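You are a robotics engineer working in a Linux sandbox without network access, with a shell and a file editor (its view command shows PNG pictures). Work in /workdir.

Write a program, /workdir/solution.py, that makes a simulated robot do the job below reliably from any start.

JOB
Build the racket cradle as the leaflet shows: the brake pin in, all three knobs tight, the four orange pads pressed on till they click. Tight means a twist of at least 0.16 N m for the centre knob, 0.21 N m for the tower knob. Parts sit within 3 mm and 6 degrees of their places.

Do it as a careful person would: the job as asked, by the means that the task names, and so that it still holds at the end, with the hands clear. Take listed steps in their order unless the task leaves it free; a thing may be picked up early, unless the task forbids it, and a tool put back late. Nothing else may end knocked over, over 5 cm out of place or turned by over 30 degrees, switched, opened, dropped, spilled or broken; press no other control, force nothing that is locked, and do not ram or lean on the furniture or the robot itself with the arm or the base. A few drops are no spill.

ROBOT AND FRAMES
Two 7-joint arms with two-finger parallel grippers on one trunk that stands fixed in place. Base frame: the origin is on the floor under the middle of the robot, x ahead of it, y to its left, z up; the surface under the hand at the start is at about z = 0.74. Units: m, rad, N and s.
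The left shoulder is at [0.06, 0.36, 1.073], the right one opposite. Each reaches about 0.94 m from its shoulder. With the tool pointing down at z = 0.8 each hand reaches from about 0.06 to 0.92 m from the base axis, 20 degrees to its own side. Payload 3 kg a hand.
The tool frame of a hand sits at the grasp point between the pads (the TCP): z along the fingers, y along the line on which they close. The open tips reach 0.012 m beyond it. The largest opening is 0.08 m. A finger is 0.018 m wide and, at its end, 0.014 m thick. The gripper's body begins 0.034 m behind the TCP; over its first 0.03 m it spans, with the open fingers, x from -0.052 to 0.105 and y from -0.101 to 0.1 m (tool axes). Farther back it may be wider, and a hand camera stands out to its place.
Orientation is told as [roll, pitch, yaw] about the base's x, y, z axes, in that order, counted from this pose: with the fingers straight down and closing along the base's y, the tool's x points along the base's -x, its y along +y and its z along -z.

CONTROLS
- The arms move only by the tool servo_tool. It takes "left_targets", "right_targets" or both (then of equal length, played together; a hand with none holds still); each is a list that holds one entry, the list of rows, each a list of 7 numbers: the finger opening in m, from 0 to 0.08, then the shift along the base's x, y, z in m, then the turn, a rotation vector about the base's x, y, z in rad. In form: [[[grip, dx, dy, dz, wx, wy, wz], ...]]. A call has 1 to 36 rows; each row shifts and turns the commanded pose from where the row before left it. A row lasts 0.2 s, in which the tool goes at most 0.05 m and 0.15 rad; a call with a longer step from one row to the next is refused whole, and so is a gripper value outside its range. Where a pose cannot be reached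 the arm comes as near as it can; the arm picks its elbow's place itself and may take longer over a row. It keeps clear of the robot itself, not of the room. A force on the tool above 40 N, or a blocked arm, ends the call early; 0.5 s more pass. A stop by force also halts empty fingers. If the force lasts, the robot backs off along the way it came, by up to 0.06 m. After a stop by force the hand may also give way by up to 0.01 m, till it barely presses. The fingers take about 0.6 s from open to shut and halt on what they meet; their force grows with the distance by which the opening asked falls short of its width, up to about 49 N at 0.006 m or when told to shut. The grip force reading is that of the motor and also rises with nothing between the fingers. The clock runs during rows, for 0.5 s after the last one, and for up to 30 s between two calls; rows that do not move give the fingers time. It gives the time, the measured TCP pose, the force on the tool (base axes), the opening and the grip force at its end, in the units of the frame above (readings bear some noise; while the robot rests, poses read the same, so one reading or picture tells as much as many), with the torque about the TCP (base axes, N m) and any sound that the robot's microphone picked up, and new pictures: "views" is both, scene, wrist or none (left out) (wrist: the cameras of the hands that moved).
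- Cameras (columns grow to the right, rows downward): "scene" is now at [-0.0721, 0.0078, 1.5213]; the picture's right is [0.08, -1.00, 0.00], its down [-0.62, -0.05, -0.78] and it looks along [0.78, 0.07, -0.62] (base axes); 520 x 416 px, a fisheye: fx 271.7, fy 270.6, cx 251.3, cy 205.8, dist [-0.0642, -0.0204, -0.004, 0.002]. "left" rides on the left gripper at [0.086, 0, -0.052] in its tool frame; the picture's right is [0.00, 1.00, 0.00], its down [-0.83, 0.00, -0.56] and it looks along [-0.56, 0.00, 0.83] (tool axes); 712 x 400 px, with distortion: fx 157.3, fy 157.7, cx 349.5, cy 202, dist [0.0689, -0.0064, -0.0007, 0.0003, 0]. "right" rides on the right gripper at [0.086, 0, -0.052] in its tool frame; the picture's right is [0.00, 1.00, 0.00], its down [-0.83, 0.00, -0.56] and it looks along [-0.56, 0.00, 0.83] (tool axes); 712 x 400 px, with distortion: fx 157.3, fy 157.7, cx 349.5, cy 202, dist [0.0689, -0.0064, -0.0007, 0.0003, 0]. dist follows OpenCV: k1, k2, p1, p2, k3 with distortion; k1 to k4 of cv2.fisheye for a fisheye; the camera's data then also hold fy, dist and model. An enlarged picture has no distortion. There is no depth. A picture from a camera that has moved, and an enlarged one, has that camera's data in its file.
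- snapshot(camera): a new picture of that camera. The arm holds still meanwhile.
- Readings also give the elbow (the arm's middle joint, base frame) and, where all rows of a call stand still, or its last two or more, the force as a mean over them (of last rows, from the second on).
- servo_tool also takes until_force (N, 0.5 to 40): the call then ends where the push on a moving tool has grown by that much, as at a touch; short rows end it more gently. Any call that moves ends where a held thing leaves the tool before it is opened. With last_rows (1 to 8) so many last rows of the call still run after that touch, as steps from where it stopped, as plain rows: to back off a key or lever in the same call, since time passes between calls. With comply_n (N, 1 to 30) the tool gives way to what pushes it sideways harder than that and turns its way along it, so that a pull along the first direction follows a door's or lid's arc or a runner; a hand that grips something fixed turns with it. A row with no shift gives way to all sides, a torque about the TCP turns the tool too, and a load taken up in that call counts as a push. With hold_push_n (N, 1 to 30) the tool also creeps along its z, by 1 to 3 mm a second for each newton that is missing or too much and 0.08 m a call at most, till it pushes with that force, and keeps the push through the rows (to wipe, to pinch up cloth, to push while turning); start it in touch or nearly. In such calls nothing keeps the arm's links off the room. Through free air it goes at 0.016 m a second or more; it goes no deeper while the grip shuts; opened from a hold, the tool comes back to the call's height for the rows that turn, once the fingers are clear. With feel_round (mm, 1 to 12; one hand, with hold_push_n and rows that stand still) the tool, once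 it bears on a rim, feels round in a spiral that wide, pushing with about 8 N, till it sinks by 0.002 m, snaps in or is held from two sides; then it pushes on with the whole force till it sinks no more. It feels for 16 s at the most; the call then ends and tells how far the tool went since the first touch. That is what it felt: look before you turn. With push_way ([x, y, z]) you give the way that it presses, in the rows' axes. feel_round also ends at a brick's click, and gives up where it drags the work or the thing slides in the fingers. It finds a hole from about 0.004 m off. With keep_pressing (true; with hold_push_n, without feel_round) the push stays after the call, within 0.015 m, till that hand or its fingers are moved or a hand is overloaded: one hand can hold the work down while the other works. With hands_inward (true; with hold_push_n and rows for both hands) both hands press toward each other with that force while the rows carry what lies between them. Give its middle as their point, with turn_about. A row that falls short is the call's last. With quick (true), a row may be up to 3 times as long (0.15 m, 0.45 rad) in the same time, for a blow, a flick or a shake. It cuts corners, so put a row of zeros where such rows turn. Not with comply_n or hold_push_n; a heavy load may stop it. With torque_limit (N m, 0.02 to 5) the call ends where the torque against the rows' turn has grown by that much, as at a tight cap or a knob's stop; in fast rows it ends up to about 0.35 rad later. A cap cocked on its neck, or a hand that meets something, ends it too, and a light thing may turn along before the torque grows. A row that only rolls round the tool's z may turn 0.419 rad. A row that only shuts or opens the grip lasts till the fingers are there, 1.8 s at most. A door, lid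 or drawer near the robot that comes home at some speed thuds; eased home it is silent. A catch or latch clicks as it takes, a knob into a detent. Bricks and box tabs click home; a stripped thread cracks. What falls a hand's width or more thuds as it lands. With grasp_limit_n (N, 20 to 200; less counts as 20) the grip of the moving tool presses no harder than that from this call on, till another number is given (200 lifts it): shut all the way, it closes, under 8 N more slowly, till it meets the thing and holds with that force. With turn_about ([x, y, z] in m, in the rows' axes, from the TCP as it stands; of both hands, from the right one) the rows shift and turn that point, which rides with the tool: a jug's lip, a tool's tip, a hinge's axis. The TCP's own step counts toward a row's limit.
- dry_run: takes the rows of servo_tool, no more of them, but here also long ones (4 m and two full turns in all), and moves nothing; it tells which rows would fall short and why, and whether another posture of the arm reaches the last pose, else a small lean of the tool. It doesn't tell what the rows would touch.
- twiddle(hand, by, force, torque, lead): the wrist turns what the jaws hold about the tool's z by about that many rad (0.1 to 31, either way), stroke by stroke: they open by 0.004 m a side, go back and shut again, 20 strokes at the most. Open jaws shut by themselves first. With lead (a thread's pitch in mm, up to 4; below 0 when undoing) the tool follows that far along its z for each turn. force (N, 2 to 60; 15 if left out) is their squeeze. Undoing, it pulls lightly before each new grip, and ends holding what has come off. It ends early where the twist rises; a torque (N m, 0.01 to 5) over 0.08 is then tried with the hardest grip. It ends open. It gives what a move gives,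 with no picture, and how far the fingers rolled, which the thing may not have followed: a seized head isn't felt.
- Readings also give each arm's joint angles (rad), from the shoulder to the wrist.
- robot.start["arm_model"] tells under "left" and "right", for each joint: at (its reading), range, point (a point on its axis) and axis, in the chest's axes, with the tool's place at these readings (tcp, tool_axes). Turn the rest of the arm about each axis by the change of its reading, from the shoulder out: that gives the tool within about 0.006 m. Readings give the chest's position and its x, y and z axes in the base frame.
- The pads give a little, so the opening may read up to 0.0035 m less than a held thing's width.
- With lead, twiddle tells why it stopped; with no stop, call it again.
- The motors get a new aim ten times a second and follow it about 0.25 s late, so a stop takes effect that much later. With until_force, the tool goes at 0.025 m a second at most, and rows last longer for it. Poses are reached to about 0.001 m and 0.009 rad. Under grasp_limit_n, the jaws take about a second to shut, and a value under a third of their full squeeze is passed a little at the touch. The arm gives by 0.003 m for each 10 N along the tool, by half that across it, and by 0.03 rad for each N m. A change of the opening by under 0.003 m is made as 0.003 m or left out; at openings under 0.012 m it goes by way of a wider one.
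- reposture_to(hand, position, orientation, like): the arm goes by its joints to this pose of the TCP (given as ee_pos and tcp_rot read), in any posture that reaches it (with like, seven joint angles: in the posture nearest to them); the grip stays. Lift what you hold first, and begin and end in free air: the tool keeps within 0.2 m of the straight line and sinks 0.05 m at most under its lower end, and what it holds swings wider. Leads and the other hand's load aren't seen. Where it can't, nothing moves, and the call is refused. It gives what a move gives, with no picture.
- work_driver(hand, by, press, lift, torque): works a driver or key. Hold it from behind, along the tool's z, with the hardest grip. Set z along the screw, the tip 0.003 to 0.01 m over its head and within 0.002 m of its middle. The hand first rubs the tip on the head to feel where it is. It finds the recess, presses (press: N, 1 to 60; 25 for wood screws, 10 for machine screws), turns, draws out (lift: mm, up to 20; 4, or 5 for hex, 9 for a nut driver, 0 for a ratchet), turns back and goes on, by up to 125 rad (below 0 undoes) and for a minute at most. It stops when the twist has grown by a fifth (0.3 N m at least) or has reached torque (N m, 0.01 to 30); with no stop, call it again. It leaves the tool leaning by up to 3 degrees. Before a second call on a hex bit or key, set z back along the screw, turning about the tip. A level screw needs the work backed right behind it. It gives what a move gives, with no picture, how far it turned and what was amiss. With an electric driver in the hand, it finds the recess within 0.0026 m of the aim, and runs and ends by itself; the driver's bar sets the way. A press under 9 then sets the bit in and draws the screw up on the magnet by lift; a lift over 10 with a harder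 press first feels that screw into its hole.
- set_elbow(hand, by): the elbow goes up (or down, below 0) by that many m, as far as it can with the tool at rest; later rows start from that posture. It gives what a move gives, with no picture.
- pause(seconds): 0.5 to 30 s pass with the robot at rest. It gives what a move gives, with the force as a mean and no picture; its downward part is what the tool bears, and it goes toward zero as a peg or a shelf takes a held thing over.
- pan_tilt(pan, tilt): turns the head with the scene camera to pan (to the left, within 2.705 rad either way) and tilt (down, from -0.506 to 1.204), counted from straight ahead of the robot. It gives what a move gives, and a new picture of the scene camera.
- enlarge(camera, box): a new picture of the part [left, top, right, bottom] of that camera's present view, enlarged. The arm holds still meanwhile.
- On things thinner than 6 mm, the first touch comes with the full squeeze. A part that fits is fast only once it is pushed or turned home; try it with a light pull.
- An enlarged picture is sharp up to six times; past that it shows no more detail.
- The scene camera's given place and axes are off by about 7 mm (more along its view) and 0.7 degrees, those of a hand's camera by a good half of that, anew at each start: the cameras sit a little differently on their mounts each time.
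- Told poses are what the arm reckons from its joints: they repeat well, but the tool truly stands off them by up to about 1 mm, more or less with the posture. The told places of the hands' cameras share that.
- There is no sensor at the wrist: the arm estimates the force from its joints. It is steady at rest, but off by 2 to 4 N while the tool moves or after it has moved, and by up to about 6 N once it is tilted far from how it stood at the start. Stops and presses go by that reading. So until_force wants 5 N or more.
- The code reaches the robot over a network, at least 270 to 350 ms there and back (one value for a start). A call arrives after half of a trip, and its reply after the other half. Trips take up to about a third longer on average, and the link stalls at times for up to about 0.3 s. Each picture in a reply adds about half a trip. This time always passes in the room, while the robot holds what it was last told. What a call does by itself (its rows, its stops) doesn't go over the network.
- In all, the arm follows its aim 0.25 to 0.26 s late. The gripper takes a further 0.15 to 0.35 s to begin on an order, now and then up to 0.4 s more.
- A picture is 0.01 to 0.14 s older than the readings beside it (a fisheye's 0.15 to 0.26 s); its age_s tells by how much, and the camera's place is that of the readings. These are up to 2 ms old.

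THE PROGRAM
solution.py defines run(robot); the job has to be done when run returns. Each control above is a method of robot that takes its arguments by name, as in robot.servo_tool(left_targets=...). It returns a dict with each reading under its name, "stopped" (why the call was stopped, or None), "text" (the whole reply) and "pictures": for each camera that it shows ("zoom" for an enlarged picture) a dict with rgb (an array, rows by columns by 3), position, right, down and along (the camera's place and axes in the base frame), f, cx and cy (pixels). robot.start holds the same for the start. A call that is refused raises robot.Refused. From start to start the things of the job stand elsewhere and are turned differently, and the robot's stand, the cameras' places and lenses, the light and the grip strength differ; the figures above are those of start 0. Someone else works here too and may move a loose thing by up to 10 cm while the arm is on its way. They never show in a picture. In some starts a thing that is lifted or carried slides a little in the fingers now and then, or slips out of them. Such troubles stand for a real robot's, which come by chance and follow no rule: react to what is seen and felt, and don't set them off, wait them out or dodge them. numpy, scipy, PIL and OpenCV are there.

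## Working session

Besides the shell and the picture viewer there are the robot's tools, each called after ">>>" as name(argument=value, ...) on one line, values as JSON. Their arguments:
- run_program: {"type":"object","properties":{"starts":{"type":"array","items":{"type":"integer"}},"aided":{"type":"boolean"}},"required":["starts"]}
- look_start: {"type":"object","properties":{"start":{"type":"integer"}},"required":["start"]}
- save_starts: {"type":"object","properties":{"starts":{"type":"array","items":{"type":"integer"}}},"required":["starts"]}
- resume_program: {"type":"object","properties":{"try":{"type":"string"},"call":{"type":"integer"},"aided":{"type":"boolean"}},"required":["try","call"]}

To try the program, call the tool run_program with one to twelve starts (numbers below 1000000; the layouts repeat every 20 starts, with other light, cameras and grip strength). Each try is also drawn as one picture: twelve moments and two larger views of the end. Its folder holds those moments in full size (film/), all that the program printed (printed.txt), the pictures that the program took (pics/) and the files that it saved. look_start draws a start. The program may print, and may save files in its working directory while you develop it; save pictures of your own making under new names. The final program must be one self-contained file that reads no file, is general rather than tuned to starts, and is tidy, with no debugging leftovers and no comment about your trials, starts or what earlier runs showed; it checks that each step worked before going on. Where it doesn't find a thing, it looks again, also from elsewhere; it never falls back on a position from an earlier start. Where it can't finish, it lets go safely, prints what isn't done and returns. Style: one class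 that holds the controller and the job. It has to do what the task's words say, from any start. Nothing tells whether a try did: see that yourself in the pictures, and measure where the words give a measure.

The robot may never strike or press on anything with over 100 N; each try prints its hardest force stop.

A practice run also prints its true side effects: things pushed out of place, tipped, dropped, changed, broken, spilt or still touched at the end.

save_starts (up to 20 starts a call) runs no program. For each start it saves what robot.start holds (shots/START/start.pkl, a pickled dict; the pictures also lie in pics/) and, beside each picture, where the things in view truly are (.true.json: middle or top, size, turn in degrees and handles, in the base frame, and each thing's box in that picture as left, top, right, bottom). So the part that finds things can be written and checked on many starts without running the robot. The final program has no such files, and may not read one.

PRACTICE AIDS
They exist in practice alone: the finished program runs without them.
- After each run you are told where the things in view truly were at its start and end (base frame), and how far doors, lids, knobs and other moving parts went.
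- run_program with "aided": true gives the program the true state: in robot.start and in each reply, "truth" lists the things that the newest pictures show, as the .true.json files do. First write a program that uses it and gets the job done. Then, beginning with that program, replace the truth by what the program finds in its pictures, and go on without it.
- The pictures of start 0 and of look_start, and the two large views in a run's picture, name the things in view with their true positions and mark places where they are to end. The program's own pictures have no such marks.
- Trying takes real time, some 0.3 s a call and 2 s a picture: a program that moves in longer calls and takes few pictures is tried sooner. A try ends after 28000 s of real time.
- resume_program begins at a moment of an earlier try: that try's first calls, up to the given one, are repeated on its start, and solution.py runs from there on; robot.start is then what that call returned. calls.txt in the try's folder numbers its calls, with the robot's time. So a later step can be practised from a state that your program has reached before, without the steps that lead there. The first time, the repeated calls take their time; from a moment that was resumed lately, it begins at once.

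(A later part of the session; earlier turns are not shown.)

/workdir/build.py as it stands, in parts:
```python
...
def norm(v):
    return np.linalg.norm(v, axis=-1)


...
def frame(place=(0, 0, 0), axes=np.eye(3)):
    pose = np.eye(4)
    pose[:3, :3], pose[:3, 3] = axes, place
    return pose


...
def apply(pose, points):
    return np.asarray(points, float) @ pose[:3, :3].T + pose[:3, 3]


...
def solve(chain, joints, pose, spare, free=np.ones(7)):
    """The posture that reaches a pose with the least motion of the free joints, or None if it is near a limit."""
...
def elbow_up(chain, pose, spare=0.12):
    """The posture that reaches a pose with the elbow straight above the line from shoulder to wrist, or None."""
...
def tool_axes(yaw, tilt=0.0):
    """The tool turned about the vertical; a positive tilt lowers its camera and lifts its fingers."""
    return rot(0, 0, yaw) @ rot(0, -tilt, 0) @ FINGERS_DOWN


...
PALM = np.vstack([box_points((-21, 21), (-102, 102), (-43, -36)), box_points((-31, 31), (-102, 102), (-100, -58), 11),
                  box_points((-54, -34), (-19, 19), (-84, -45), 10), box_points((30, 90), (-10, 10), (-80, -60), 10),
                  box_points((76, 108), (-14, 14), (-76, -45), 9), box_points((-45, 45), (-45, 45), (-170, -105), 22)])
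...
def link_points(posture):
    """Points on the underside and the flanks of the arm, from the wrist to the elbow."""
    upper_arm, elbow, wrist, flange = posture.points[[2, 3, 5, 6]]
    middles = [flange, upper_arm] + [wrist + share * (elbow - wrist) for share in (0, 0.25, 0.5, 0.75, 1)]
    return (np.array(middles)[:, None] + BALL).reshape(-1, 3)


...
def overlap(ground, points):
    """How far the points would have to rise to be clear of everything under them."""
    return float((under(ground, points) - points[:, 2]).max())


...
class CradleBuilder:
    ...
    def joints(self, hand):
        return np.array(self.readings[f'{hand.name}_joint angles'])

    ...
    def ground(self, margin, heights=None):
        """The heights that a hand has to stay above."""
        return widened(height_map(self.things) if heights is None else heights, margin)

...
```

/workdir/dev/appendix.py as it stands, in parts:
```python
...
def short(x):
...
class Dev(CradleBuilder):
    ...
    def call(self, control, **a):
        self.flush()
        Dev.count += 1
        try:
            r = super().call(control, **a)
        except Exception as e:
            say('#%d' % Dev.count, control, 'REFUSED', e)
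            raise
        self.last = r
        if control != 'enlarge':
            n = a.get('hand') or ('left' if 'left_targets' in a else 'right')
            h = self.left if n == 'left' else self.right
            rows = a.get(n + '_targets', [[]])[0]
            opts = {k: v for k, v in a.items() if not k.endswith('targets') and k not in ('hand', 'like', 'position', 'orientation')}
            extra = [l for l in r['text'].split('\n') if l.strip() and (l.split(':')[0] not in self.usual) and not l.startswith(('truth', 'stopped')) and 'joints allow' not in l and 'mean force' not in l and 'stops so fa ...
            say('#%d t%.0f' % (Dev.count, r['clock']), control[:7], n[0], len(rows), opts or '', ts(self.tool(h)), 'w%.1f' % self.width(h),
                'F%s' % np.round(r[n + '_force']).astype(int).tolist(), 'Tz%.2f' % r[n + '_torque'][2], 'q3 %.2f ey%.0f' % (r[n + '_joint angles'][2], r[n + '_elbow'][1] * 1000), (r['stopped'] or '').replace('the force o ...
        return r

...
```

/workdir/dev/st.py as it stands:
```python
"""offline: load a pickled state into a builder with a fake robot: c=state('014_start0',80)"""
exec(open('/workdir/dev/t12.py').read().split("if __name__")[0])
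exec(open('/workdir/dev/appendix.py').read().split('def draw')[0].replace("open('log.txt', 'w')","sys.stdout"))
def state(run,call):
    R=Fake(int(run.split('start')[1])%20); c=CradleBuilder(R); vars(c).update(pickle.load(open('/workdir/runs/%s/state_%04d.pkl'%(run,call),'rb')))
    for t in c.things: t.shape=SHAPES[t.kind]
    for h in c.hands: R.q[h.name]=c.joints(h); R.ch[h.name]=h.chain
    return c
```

```bash
cd /workdir; grep -h "'until_force': \(27\|33\|39\|25\|32\)}" runs/02[357]*/log.txt | sed 's/^ *//; s/servo_t //; s/.until_force.: //; s/| yaw.*F\[/F[/; s/Tz.*ey-\?[0-9]*//; s/^#[0-9]* t[0-9]* //; s/stopped in row/row/; s/ (.* hand)//' | awk '{printf "%s%s", $0, (NR%2?"   ||   ":"\n")}' | cut -c1-200
```

```text
r 22 {27}: TOUCH heard: snap   ||   r 21 {27}: TOUCH heard: snap
r 22 {27}: TOUCH    ||   r 21 {32}: TOUCH heard: snap
l 22 {27}: TOUCH    ||   l 21 {32}: TOUCH heard: snap
r 21 {27}: TOUCH heard: snap   ||   r 22 {27}: TOUCH heard: snap
l 22 {27}: TOUCH heard: snap   ||   r 21 {27}: TOUCH 
r 21 {32}: TOUCH heard: snap   ||   r 22 {27}: TOUCH heard: snap
l 21 {27}: TOUCH    ||   l 22 {33}: TOUCH heard: snap
l 21 {27}: TOUCH heard: snap   ||   r 21 {27}: TOUCH heard: snap
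l 22 {27}: TOUCH heard: snap   ||   l 21 {27}: TOUCH heard: snap
l 21 {27}: TOUCH heard: snap   ||   l 21 {27}: TOUCH heard: snap
r 22 {27} (610.5 121.4 928.6 F[-3, -1, 25]   heard: snap   ||   r 22 {27}: TOUCH heard: snap
r 21 {27}: TOUCH heard: snap   ||   r 21 {27} (606.6 -67.7 928.3 F[0, -3, 23]   heard: snap
l 22 {27}: TOUCH heard: snap   ||   l 21 {27}: TOUCH 
l 21 {33}: TOUCH heard: snap   ||   r 22 {27}: TOUCH 
r 21 {33}: TOUCH heard: snap   ||   r 22 {27}: TOUCH heard: snap
l 22 {27}: TOUCH heard: snap   ||   r 21 {27} (464.3 190.5 928.5 F[-5, -1, 25]   heard: snap
r 21 {27} (600.6 53.8 928.7 F[-2, -7, 24]   heard: snap   ||   l 22 {27} (733.1 179.0 928.5 F[0, 0, 25]   heard: snap
r 22 {27}: TOUCH    ||   r 21 {33} (747.1 36.0 931.7 F[-7, -3, 26]   
r 22 {27}: TOUCH heard: snap   ||   r 21 {27}: TOUCH 
r 22 {33}: TOUCH heard: snap   ||   l 21 {27}: TOUCH heard: snap
l 21 {27}: TOUCH heard: snap   ||   r 22 {27}: TOUCH heard: snap
r 20 {27} (601.1 112.0 929.0 F[0, -3, 22]      ||   r 21 {33} (602.1 113.5 929.1 F[-1, -2, 21]   
r 21 {39} (603.8 113.6 929.0 F[1, -3, 22]      ||   r 21 {39} (603.4 113.3 928.8 F[-2, -3, 23]   
r 22 {39} (604.9 114.1 928.8 F[-1, -2, 24]      ||   l 21 {27} (687.7 120.6 928.6 F[-3, 1, 25]   hardest press of base, trunk or arm so far: 33 N
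l 21 {33} (687.8 120.3 928.2 F[2, 0, 25]   heard: snap | hardest press of base, trunk or arm so far: 33 N   ||   l 21 {27} (628.8 288.3 928.2 F[3, 4, 28]   heard: snap | hardest press of base, trunk o
r 22 {27} (450.5 221.1 928.2 F[-5, 1, 25]   heard: snap | hardest press of base, trunk or arm so far: 33 N   ||   r 22 {27}: TOUCH heard: snap | hardest press of base, trunk or arm so far: 33 N
l 21 {27} (633.2 302.3 927.8 F[-1, 1, 27]   heard: snap   ||   l 21 {27}: TOUCH heard: snap
l 22 {27}: TOUCH heard: snap   ||   
```

```bash
cd /workdir; for f in $(grep -l "hardest press" runs/*/log.txt); do echo == $f; grep -B7 -m1 "hardest press" $f | grep -v "TRUE" | sed 's/^ *//' | cut -c1-260; grep -o "hardest press[^|]*" $f | uniq -c; done
```

```text
== runs/021_start1/log.txt
< inspect pad(700.7 307.1 751.5 | yaw 143.8 lean 89.3) s0.64 pad(700.7 307.1 751.5 | yaw 143.8 lean 89.3) s0.64 
> plan pad(700.7 307.1 751.5 | yaw 143.8 lean 89.3) s0.64 arr(24, 4, 4) 3
< plan plan[left c1.94 take(710.1 320.0 753.2 | yaw -126.1 slant 0.0) w24 o38 early0.0 seat(569.3 0.2 893.8 | yaw 158.8 lean 0.6)] 
> take pad(700.7 307.1 751.5 | yaw 143.8 lean 89.3) s0.64 plan[left c1.94 take(710.1 320.0 753.2 | yaw -126.1 slant 0.0) w24 o38 early0.0 seat(569.3 0.2 893.8 | yaw 158.8 lean 0.6)]
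#725 t1856 servo_t l 14  (709.8 319.6 808.1 | yaw -126.3 slant 0.3) w38.4 F[0, -2, 1] Tz-0.16 q3 0.35 ey401  stops so far: 4, the hardest at 45 N
#726 picture 95 fetch/take
#727 t1859 servo_t l 9 {'until_force': 7.0} (710.1 319.8 763.7 | yaw -126.0 slant 0.4) w38.4 F[0, -2, 1] Tz0.01 q3 0.31 ey402  stops so far: 4, the hardest at 45 N
#728 t1861 servo_t l 5 {'until_force': 7.0} (716.0 318.4 765.3 | yaw -125.8 slant 1.2) w38.4 F[-1, -1, 0] Tz-0.03 q3 0.31 ey401 stopped in row 5 (left hand): the arm was blocked (forearm on something outside) the left forearm leant on something, up to 45 N | h
     31 hardest press of base, trunk or arm so far: 44 N 
== runs/027_start18/log.txt
#402 t1015 servo_t r 17  (687.3 -117.7 883.1 | yaw 90.4 slant 56.2) w68.9 F[-2, -1, 2] Tz0.14 q3 0.13 ey-198  
#403 t1016 servo_t r 4  (686.4 -117.7 793.1 | yaw 90.4 slant 56.2) w68.9 F[-2, -1, 1] Tz0.06 q3 0.11 ey-190  
> measure_grasp right
#404 picture 104 fetch/rearrange/put_down/measure_grasp
< measure_grasp  (665.7 -118.1 781.2 | yaw -179.9 lean 16.6) in tool [-9.9  20.66  6.91] [ 56.5 -56.4 -76.2] 
> set_down right (665.6 -117.8 751.5 | yaw 180.0 lean 15.5)
#405 t1019 servo_t r 5 {'until_force': 7.0} (693.1 -122.0 781.6 | yaw 89.5 slant 57.2) w68.9 F[-3, -1, 1] Tz0.06 q3 0.09 ey-188  the right wrist leant on something, up to 31 N | hardest press of base, trunk or arm so far: 31 N
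      1 hardest press of base, trunk or arm so far: 31 N
     50 hardest press of base, trunk or arm so far: 33 N
      1 hardest press of base, trunk or arm so far: 33 N 
      1 hardest press of base, trunk or arm so far: 33 N
      1 hardest press of base, trunk or arm so far: 33 N 
      1 hardest press of base, trunk or arm so far: 33 N
      1 hardest press of base, trunk or arm so far: 33 N 
      1 hardest press of base, trunk or arm so far: 33 N
      1 hardest press of base, trunk or arm so far: 33 N 
      1 hardest press of base, trunk or arm so far: 33 N
      1 hardest press of base, trunk or arm so far: 33 N 
      1 hardest press of base, trunk or arm so far: 33 N
      1 hardest press of base, trunk or arm so far: 33 N 
      1 hardest press of base, trunk or arm so far: 33 N
      1 hardest press of base, trunk or arm so far: 33 N 
      1 hardest press of base, trunk or arm so far: 33 N
      1 hardest press of base, trunk or arm so far: 33 N 
      1 hardest press of base, trunk or arm so far: 33 N
      1 hardest press of base, trunk or arm so far: 33 N 
      1 hardest press of base, trunk or arm so far: 33 N
      1 hardest press of base, trunk or arm so far: 33 N 
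      1 hardest press of base, trunk or arm so far: 33 N
      1 hardest press of base, trunk or arm so far: 33 N 
      1 hardest press of base, trunk or arm so far: 33 N
      1 hardest press of base, trunk or arm so far: 33 N 
      1 hardest press of base, trunk or arm so far: 33 N
      1 hardest press of base, trunk or arm so far: 33 N 
      1 hardest press of base, trunk or arm so far: 33 N
      1 hardest press of base, trunk or arm so far: 33 N 
      1 hardest press of base, trunk or arm so far: 33 N
      1 hardest press of base, trunk or arm so far: 33 N 
      1 hardest press of base, trunk or arm so far: 33 N
      1 hardest press of base, trunk or arm so far: 33 N 
      1 hardest press of base, trunk or arm so far: 33 N
      1 hardest press of base, trunk or arm so far: 33 N 
      1 hardest press of base, trunk or arm so far: 33 N
      1 hardest press of base, trunk or arm so far: 33 N 
      1 hardest press of base, trunk or arm so far: 33 N
      1 hardest press of base, trunk or arm so far: 33 N 
     28 hardest press of base, trunk or arm so far: 33 N
      1 hardest press of base, trunk or arm so far: 33 N 
      1 hardest press of base, trunk or arm so far: 33 N
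      1 hardest press of base, trunk or arm so far: 33 N 
      1 hardest press of base, trunk or arm so far: 33 N
      1 hardest press of base, trunk or arm so far: 33 N 
      1 hardest press of base, trunk or arm so far: 33 N
      1 hardest press of base, trunk or arm so far: 33 N 
      1 hardest press of base, trunk or arm so far: 33 N
      1 hardest press of base, trunk or arm so far: 33 N 
      1 hardest press of base, trunk or arm so far: 33 N
      1 hardest press of base, trunk or arm so far: 33 N 
      1 hardest press of base, trunk or arm so far: 33 N
      1 hardest press of base, trunk or arm so far: 33 N 
      1 hardest press of base, trunk or arm so far: 33 N
      1 hardest press of base, trunk or arm so far: 33 N 
      1 hardest press of base, trunk or arm so far: 33 N
      1 hardest press of base, trunk or arm so far: 33 N 
      1 hardest press of base, trunk or arm so far: 33 N
      1 hardest press of base, trunk or arm so far: 33 N 
      1 hardest press of base, trunk or arm so far: 33 N
      1 hardest press of base, trunk or arm so far: 33 N 
      1 hardest press of base, trunk or arm so far: 33 N
      1 hardest press of base, trunk or arm so far: 33 N 
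      1 hardest press of base, trunk or arm so far: 33 N
      1 hardest press of base, trunk or arm so far: 33 N 
      1 hardest press of base, trunk or arm so far: 33 N
      1 hardest press of base, trunk or arm so far: 33 N 
      1 hardest press of base, trunk or arm so far: 33 N
      1 hardest press of base, trunk or arm so far: 33 N 
      1 hardest press of base, trunk or arm so far: 33 N
      1 hardest press of base, trunk or arm so far: 33 N 
      1 hardest press of base, trunk or arm so far: 33 N
      1 hardest press of base, trunk or arm so far: 33 N 
      1 hardest press of base, trunk or arm so far: 33 N
      1 hardest press of base, trunk or arm so far: 33 N 
      1 hardest press of base, trunk or arm so far: 33 N
      1 hardest press of base, trunk or arm so far: 33 N 
    115 hardest press of base, trunk or arm so far: 33 N
```

```bash
cd /workdir; sed -i "s/and 'stops so far' not in l\]/and 'stops so far' not in l and not l.startswith('hardest press')]/" dev/appendix.py; awk '/STEP 8 /,/STEP 9 /' runs/027_start18/log.txt | sed 's/^ *//; s/ | hardest press.*//; s/hardest press of.*//; s/ q3.*ey-\?[0-9]*//; s/ Tz[-0-9.]*//' | grep -v "^> \(search\|notice\|grip\|gauge\|measure\|let_go\|clear\|track\|inspect\|stopover\|rearr\|height\|secure\|aim\)\|^< \(gauge\|track\|take\|fetch\|rearr\)\|picture\|^#.*servo_t . [0-9]*  (.*\] *$\|repostu.*\] *$" | cut -c1-230 | head -60
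```

```text
=== STEP 8 support resume at call 310 cpu 51
> fetch support bar(567.6 169.8 788.9 | yaw 18.8 lean 0.1) s0.86 (160.0 0.0 72.0 | yaw 0.0 lean 0.0)
< inspect support(542.5 411.0 748.2 | yaw 102.1 lean 0.2) s0.71 support(542.6 410.9 748.1 | yaw 102.0 lean 0.2) s0.70 cpu 1.3
> take support(542.5 411.0 748.2 | yaw 102.1 lean 0.2) s0.71 plan[left c0.84 take(544.6 401.2 761.3 | yaw 102.1 slant 0.2) w26 o40 early0.9 seat(719.2 221.1 860.9 | yaw 18.8 lean 0.1)]
#319 t826 servo_t l 10 {'until_force': 7.0} (544.7 400.9 771.2 | yaw 101.9 slant 0.2) w39.6 F[1, -1, 3]  
#320 t827 servo_t l 4 {'until_force': 7.0} (545.0 401.2 761.3 | yaw 101.9 slant 0.2) w39.6 F[0, 0, 3]  
#321 t829 servo_t l 1 {'grasp_limit_n': 200} (545.0 401.4 761.3 | yaw 102.3 slant 0.5) w25.4 F[0, 0, 3]  
TRUE support (548, 390, 775) y102 t0
< measure_grasp  (542.6 410.7 749.5 | yaw 102.3 lean 1.1) in tool [-9.53  0.47 11.83] [-0.3 -0.7 -0. ] 
#323 t832 servo_t l 5 {'until_force': 14} (544.8 401.6 776.1 | yaw 102.4 slant 0.4) w25.4 F[1, 1, 1]  
> insert left bar(567.6 169.8 788.9 | yaw 18.8 lean 0.1) s0.86 (160.0 -0.0 72.0 | yaw -0.0 lean 0.0)
TRUE support (761, 234, 957) y19 t1
TRUE support (698, 214, 938) y19 t1
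< measure_grasp  (717.7 221.7 911.4 | yaw 18.4 lean 0.5) in tool [-10.28   1.15  12.59] [-0.6 -0.4  0.5] 
#330 t843 servo_t l 3 {'until_force': 7.0} (710.9 216.9 907.8 | yaw 19.8 slant 1.0) w25.4 F[0, 0, 4]  
#331 t847 servo_t l 17 {'until_force': 7.0} (710.3 217.4 885.9 | yaw 19.3 slant 0.8) w25.4 F[2, 2, 4] stopped in row 15 (left hand): TOUCH 
#332 t856 servo_t l 2 {'hold_push_n': 8, 'feel_round': 4, 'push_way': [0, 0, -1]} (712.1 218.2 871.3 | yaw 19.6 slant 1.1) w25.4 F[1, 2, 4] stopped in row 2 (left hand): it sank and bears again, or is held from two sides the left 
< let_go support(721.2 222.6 858.5 | yaw 19.1 lean 0.6) s0.71 
< insert support(721.2 222.6 858.5 | yaw 19.1 lean 0.6) s0.71 
TRUE block (426, 119, 826) y-160 t0; arm (687, 210, 879) y21 t6; block (708, 217, 826) y-161 t0; bar (567, 168, 839) y19 t0; ring (567, 168, 784) y97 t0; pin (620, 185, 792) y-170 t0; support (697, 214, 889) y20 t6; arm (448, 127,
< height_over 1.03 support(718.3 222.8 864.4 | yaw 19.8 lean 6.4) s0.71 
< secure support(718.3 222.8 864.4 | yaw 19.8 lean 6.4) s0.71 
< mount support(718.3 222.8 864.4 | yaw 19.8 lean 6.4) s0.71 cpu 2.7
> mount support bar(567.0 168.9 788.9 | yaw 19.6 lean 0.1) s0.86 (-160.0 0.0 72.0 | yaw 180.0 lean 0.0)
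=== STEP 9 support resume at call 337 cpu 53
```

```bash
cd /workdir; awk '/STEP 9 /,/STEP 10 /' runs/027_start18/log.txt | sed 's/^ *//; s/ | hardest press.*//; s/hardest press of.*//; s/ q3.*ey-\?[0-9]*//; s/ Tz[-0-9.]*//; s/ | /|/g; s/yaw /y/g; s/lean /l/g; s/slant /s/g' | grep -v "^> \(search\|notice\|grip\|gauge\|measure\|let_go\|clear\|track\|inspect\|stopover\|rearr\|height\|secure\|aim\|take\|fetch\|park\|overlook\)\|^< \(gauge\|track\|take\|fetch\|rearr\|notice\|overl\|stopov\)\|picture\|^#.*servo_t . [0-9]*  (.*\] *$\|repostu.*\] *$" | uniq | cut -c1-230 | head -60
```

```text
=== STEP 9 support resume at call 337 cpu 53
< inspect support(535.8 493.1 748.0|y-89.5 l0.1) s0.80 support(535.8 493.1 748.0|y-89.5 l0.1) s0.80 
#345 t877 servo_t l 10 {'until_force': 7.0} (536.2 501.8 770.2|y90.4 s0.1) w40.3 F[0, 2, 3]  
#346 t878 servo_t l 4 {'until_force': 7.0} (535.6 502.8 761.7|y90.4 s0.1) w40.3 F[-1, -1, 2]  
#347 t880 servo_t l 1 {'grasp_limit_n': 200} (535.5 502.8 761.7|y90.4 s0.1) w25.6 F[-1, -1, 2]  
< measure_grasp  (534.8 492.6 748.6|y-90.2 l0.4) in tool [10.22  0.73 13.03] [   0.3   -0.2 -179.3] 
#349 t882 servo_t l 5 {'until_force': 14} (534.8 503.0 776.2|y90.4 s0.1) w25.6 F[2, 0, 0]  
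> insert left bar(567.0 168.9 788.9|y19.6 l0.1) s0.86 (-160.0 0.0 72.0|y180.0 l0.0)
#351 t887 servo_t l 16  (503.9 360.2 933.4|y63.6 s0.5) w0.0 F[1, 0, 2] stopped in row 7 (left hand): the held thing left the tool heard: thud
! RuntimeError the support slipped out of the fingers
> recover
TRUE support (561, 348, 756) y166 t106
< inspect support(547.4 379.8 763.9|y166.1 l106.4) s0.78 support(547.4 379.8 763.5|y166.1 l106.5) s0.78 cpu 1.2
> hindrances support(547.4 379.8 763.9|y166.1 l106.4) s0.78
< hindrances [] 
> put_aside support(547.4 379.8 763.9|y166.1 l106.4) s0.78 [561.1, 350.0, 756.4]
< inspect support(547.3 379.8 763.9|y166.1 l106.4) s0.80 support(547.3 379.8 763.9|y166.1 l106.4) s0.80 cpu 1.2
> put_down support(547.3 379.8 763.9|y166.1 l106.4) s0.80 plan[left c1.50 take(565.8 369.3 762.9|y76.1 s11.5) w69 o80 early0.3 seat(659.5 -0.6 753.0|y60.0 l90.0)]
#374 t952 servo_t l 10 {'until_force': 7.0} (565.3 369.4 772.7|y75.9 s11.3) w79.9 F[0, 0, 3]  
#375 t953 servo_t l 4 {'until_force': 7.0} (564.8 368.4 763.1|y76.0 s11.7) w79.9 F[0, 0, 4]  
#376 t956 servo_t l 1 {'grasp_limit_n': 200} (564.8 368.5 763.3|y76.0 s11.7) w68.9 F[0, 0, 4]  
TRUE support (560, 348, 756) y166 t106
< measure_grasp  (545.6 379.6 764.5|y165.8 l106.2) in tool [-6.25 21.29  0.15] [ 72.8 -72.4 -67. ] 
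#378 t958 servo_t l 5 {'until_force': 14} (565.0 368.2 777.6|y76.0 s11.7) w68.9 F[0, 1, 0]  
TRUE support (624, -5, 784) y60 t90
< measure_grasp  (657.8 1.0 783.7|y60.0 l90.3) in tool [-5.15 21.92  0.49] [ 73.2 -72.5 -67. ] 
> set_down left (659.5 -0.6 753.3|y60.0 l90.0)
#383 t970 servo_t l 5 {'until_force': 7.0} (644.1 -17.1 762.5|y-29.9 s4.8) w68.9 F[0, 0, 3]  
#384 t972 servo_t l 6 {'until_force': 6} (644.4 -17.6 754.3|y-29.8 s4.9) w68.9 F[0, -1, 4]  
< let_go support(659.7 -1.1 753.6|y60.0 l90.0) s0.80 
< put_aside True cpu 10.5
TRUE support (624, -5, 752) y60 t95
< inspect support(657.7 0.5 754.1|y60.3 l95.3) s0.83 support(657.7 0.5 753.8|y60.3 l95.4) s0.83 cpu 1.2
> put_down support(657.7 0.5 754.1|y60.3 l95.3) s0.83 plan[right c3.64 take(637.2 -11.4 755.9|y-29.7 s22.9) w69 o80 early0.0 seat(665.6 -117.8 751.5|y180.0 l15.5)]
#396 t1002 servo_t r 22 {'until_force': 7.0} (637.0 -14.2 765.2|y-29.7 s23.1) w79.9 F[-1, 2, 2]  
#397 t1004 servo_t r 4 {'until_force': 7.0} (637.7 -13.2 755.6|y-29.6 s23.1) w79.9 F[-2, 1, 2]  
#398 t1006 servo_t r 1 {'grasp_limit_n': 200} (637.8 -12.7 755.9|y-29.3 s22.5) w68.9 F[0, 0, 1]  
TRUE support (624, -5, 752) y61 t95
< measure_grasp  (657.9 -0.3 753.4|y60.1 l94.3) in tool [-9.68 20.67  6.66] [ 55.9 -55.4 -76.3] 
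#400 t1008 servo_t r 5 {'until_force': 14} (638.4 -12.8 770.6|y-29.3 s22.5) w68.9 F[-1, 0, 0]  
TRUE block (707, 219, 826) y-160 t0; support (697, 214, 890) y20 t7; arm (449, 125, 879) y-160 t7; support (686, -125, 808) y-180 t17; ring (568, 167, 784) y98 t0; bar (567, 168, 839) y20 t0; block (427, 117, 826) y-160 t0; arm (6
< measure_grasp  (665.7 -118.1 781.2|y-179.9 l16.6) in tool [-9.9  20.66  6.91] [ 56.5 -56.4 -76.2] 
> set_down right (665.6 -117.8 751.5|y180.0 l15.5)
#405 t1019 servo_t r 5 {'until_force': 7.0} (693.1 -122.0 781.6|y89.5 s57.2) w68.9 F[-3, -1, 1]  the right wrist leant on something, up to 31 N
#406 t1020 servo_t r 14 {'until_force': 6} (695.2 -121.3 782.1|y89.5 s57.0) w68.9 F[-1, -1, 0] stopped in row 3 (right hand): the arm was blocked (forearm on something outside) the right wrist leant on something, up to 34 N
#407 t1022 servo_t r 1  (695.2 -121.3 782.4|y89.4 s57.0) w79.9 F[-3, 0, 1]  the right wrist leant on something, up to 11 N
#408 t1024 servo_t r 4  (693.5 -121.6 824.7|y89.5 s57.2) w79.9 F[-2, -1, -1]  the right wrist leant on something, up to 9 N
< let_go support(674.8 -121.5 769.7|y179.2 l15.9) s0.83 
TRUE support (696, -119, 775) y-176 t0; ring (568, 167, 784) y99 t0; pin (619, 187, 793) y-168 t4; arm (687, 211, 881) y21 t10; block (429, 113, 826) y-158 t0; bar (568, 168, 839) y21 t0; block (707, 223, 826) y-159 t0; arm (450, 
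! RuntimeError the support is not where it was
> recover
< inspect support(675.7 -120.1 748.0|y-176.7 l0.0) s0.79 support(675.8 -120.0 747.2|y-176.6 l0.5) s0.78 cpu 1.3
#421 t1048 servo_t r 10 {'until_force': 7.0} (686.4 -119.2 771.5|y3.7 s0.0) w40.0 F[0, 2, 2]  
#422 t1050 servo_t r 5 {'until_force': 7.0} (685.4 -120.0 761.3|y3.2 s0.0) w40.0 F[0, 1, 2]  
#423 t1051 servo_t r 1 {'grasp_limit_n': 200} (685.4 -119.8 761.1|y3.2 s0.0) w25.4 F[0, 1, 3]  
TRUE support (696, -119, 775) y-177 t0
< measure_grasp  (675.8 -120.1 747.3|y-176.5 l0.2) in tool [ 9.56  0.18 13.83] [ -0.2   0.2 179.7] 
#425 t1053 servo_t r 5 {'until_force': 14} (685.5 -120.1 776.4|y3.2 s0.0) w25.4 F[0, 0, 0]  
> insert right bar(567.0 168.9 788.9|y19.6 l0.1) s0.86 (-160.0 0.0 72.0|y180.0 l0.0)
TRUE support (464, 131, 958) y-160 t0
```

```bash
cd /workdir; cat > /tmp/c18.py <<'E'
exec(open('/workdir/dev/st.py').read())
c=state('027_start18',337); h=c.right
for sg in (1,-1):
  for p in ((686.4,-117.7,793.1),(693.1,-122,781.6)):
    T=frame(p,tool_axes(np.radians(90),sg*np.radians(56.5))); P=elbow_up(h.chain,T,0)
    if not P: continue
    q=P.joints.copy(); q[2]=.1; P=solve(h.chain,q,T,0,np.arange(7)!=2)
    print(sg,P.joints.round(2),'elbow',P.points[3].round(),'wrist',P.points[5].round(),'j7',P.points[6].round(),'overlap',overlap(c.ground(5),link_points(P)), overlap(c.ground(5),apply(T,PALM)))
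    for t in c.things:
        if t.carrier:
            S=apply(t.pose,t.shape.skin); d=[norm(S-P.points[i]).min() for i in (5,6)]
            seg=[norm(S-(P.points[5]+s*(P.points[3]-P.points[5]))).min() for s in (.15,.3,.5)]
            if min(d+seg)<110: i=norm(S-P.points[5]).argmin(); print('  ',short(t),np.round(d),np.round(seg),'nearest to wrist rel',(S[i]-P.points[5]).round(),'axis6',P.axes[5].round(2))
E
python /tmp/c18.py
```

```text
1 [ 0.1   0.82  0.1   1.71  1.28  0.95 -2.39] elbow [ 346. -323. 1227.] wrist [ 626. -255.  961.] j7 [ 686. -201.  848.] overlap -38.618617519641134 20.123481006711472
1 [ 0.09  0.86  0.1   1.67  1.27  0.96 -2.39] elbow [ 352. -325. 1216.] wrist [ 633. -259.  949.] j7 [ 693. -205.  837.] overlap -27.12149106968286 31.623481006711472
-1 [ 0.53  1.17  0.1   1.03 -0.85  1.65 -0.71] elbow [ 334. -189. 1120.] wrist [629.  18. 963.] j7 [686. -34. 848.] overlap -50.537151484111064 -32.90732994741552
-1 [ 0.53  1.22  0.1   0.97 -0.86  1.65 -0.73] elbow [ 337. -190. 1106.] wrist [635.  14. 951.] j7 [693. -39. 837.] overlap -39.038244422938874 -15.73478308729375
```

```bash
cd /workdir; ls; wc -l src/*.py
```

```text
build.py
dev
pics
runs
shots
solution.py
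src
src_v023
src_v025
start0
   177 src/a_geometry.py
   128 src/b_models.py
   190 src/c_edges.py
   314 src/d_finding.py
   256 src/e_reach.py
  1012 src/f_job.py
  2077 total
```

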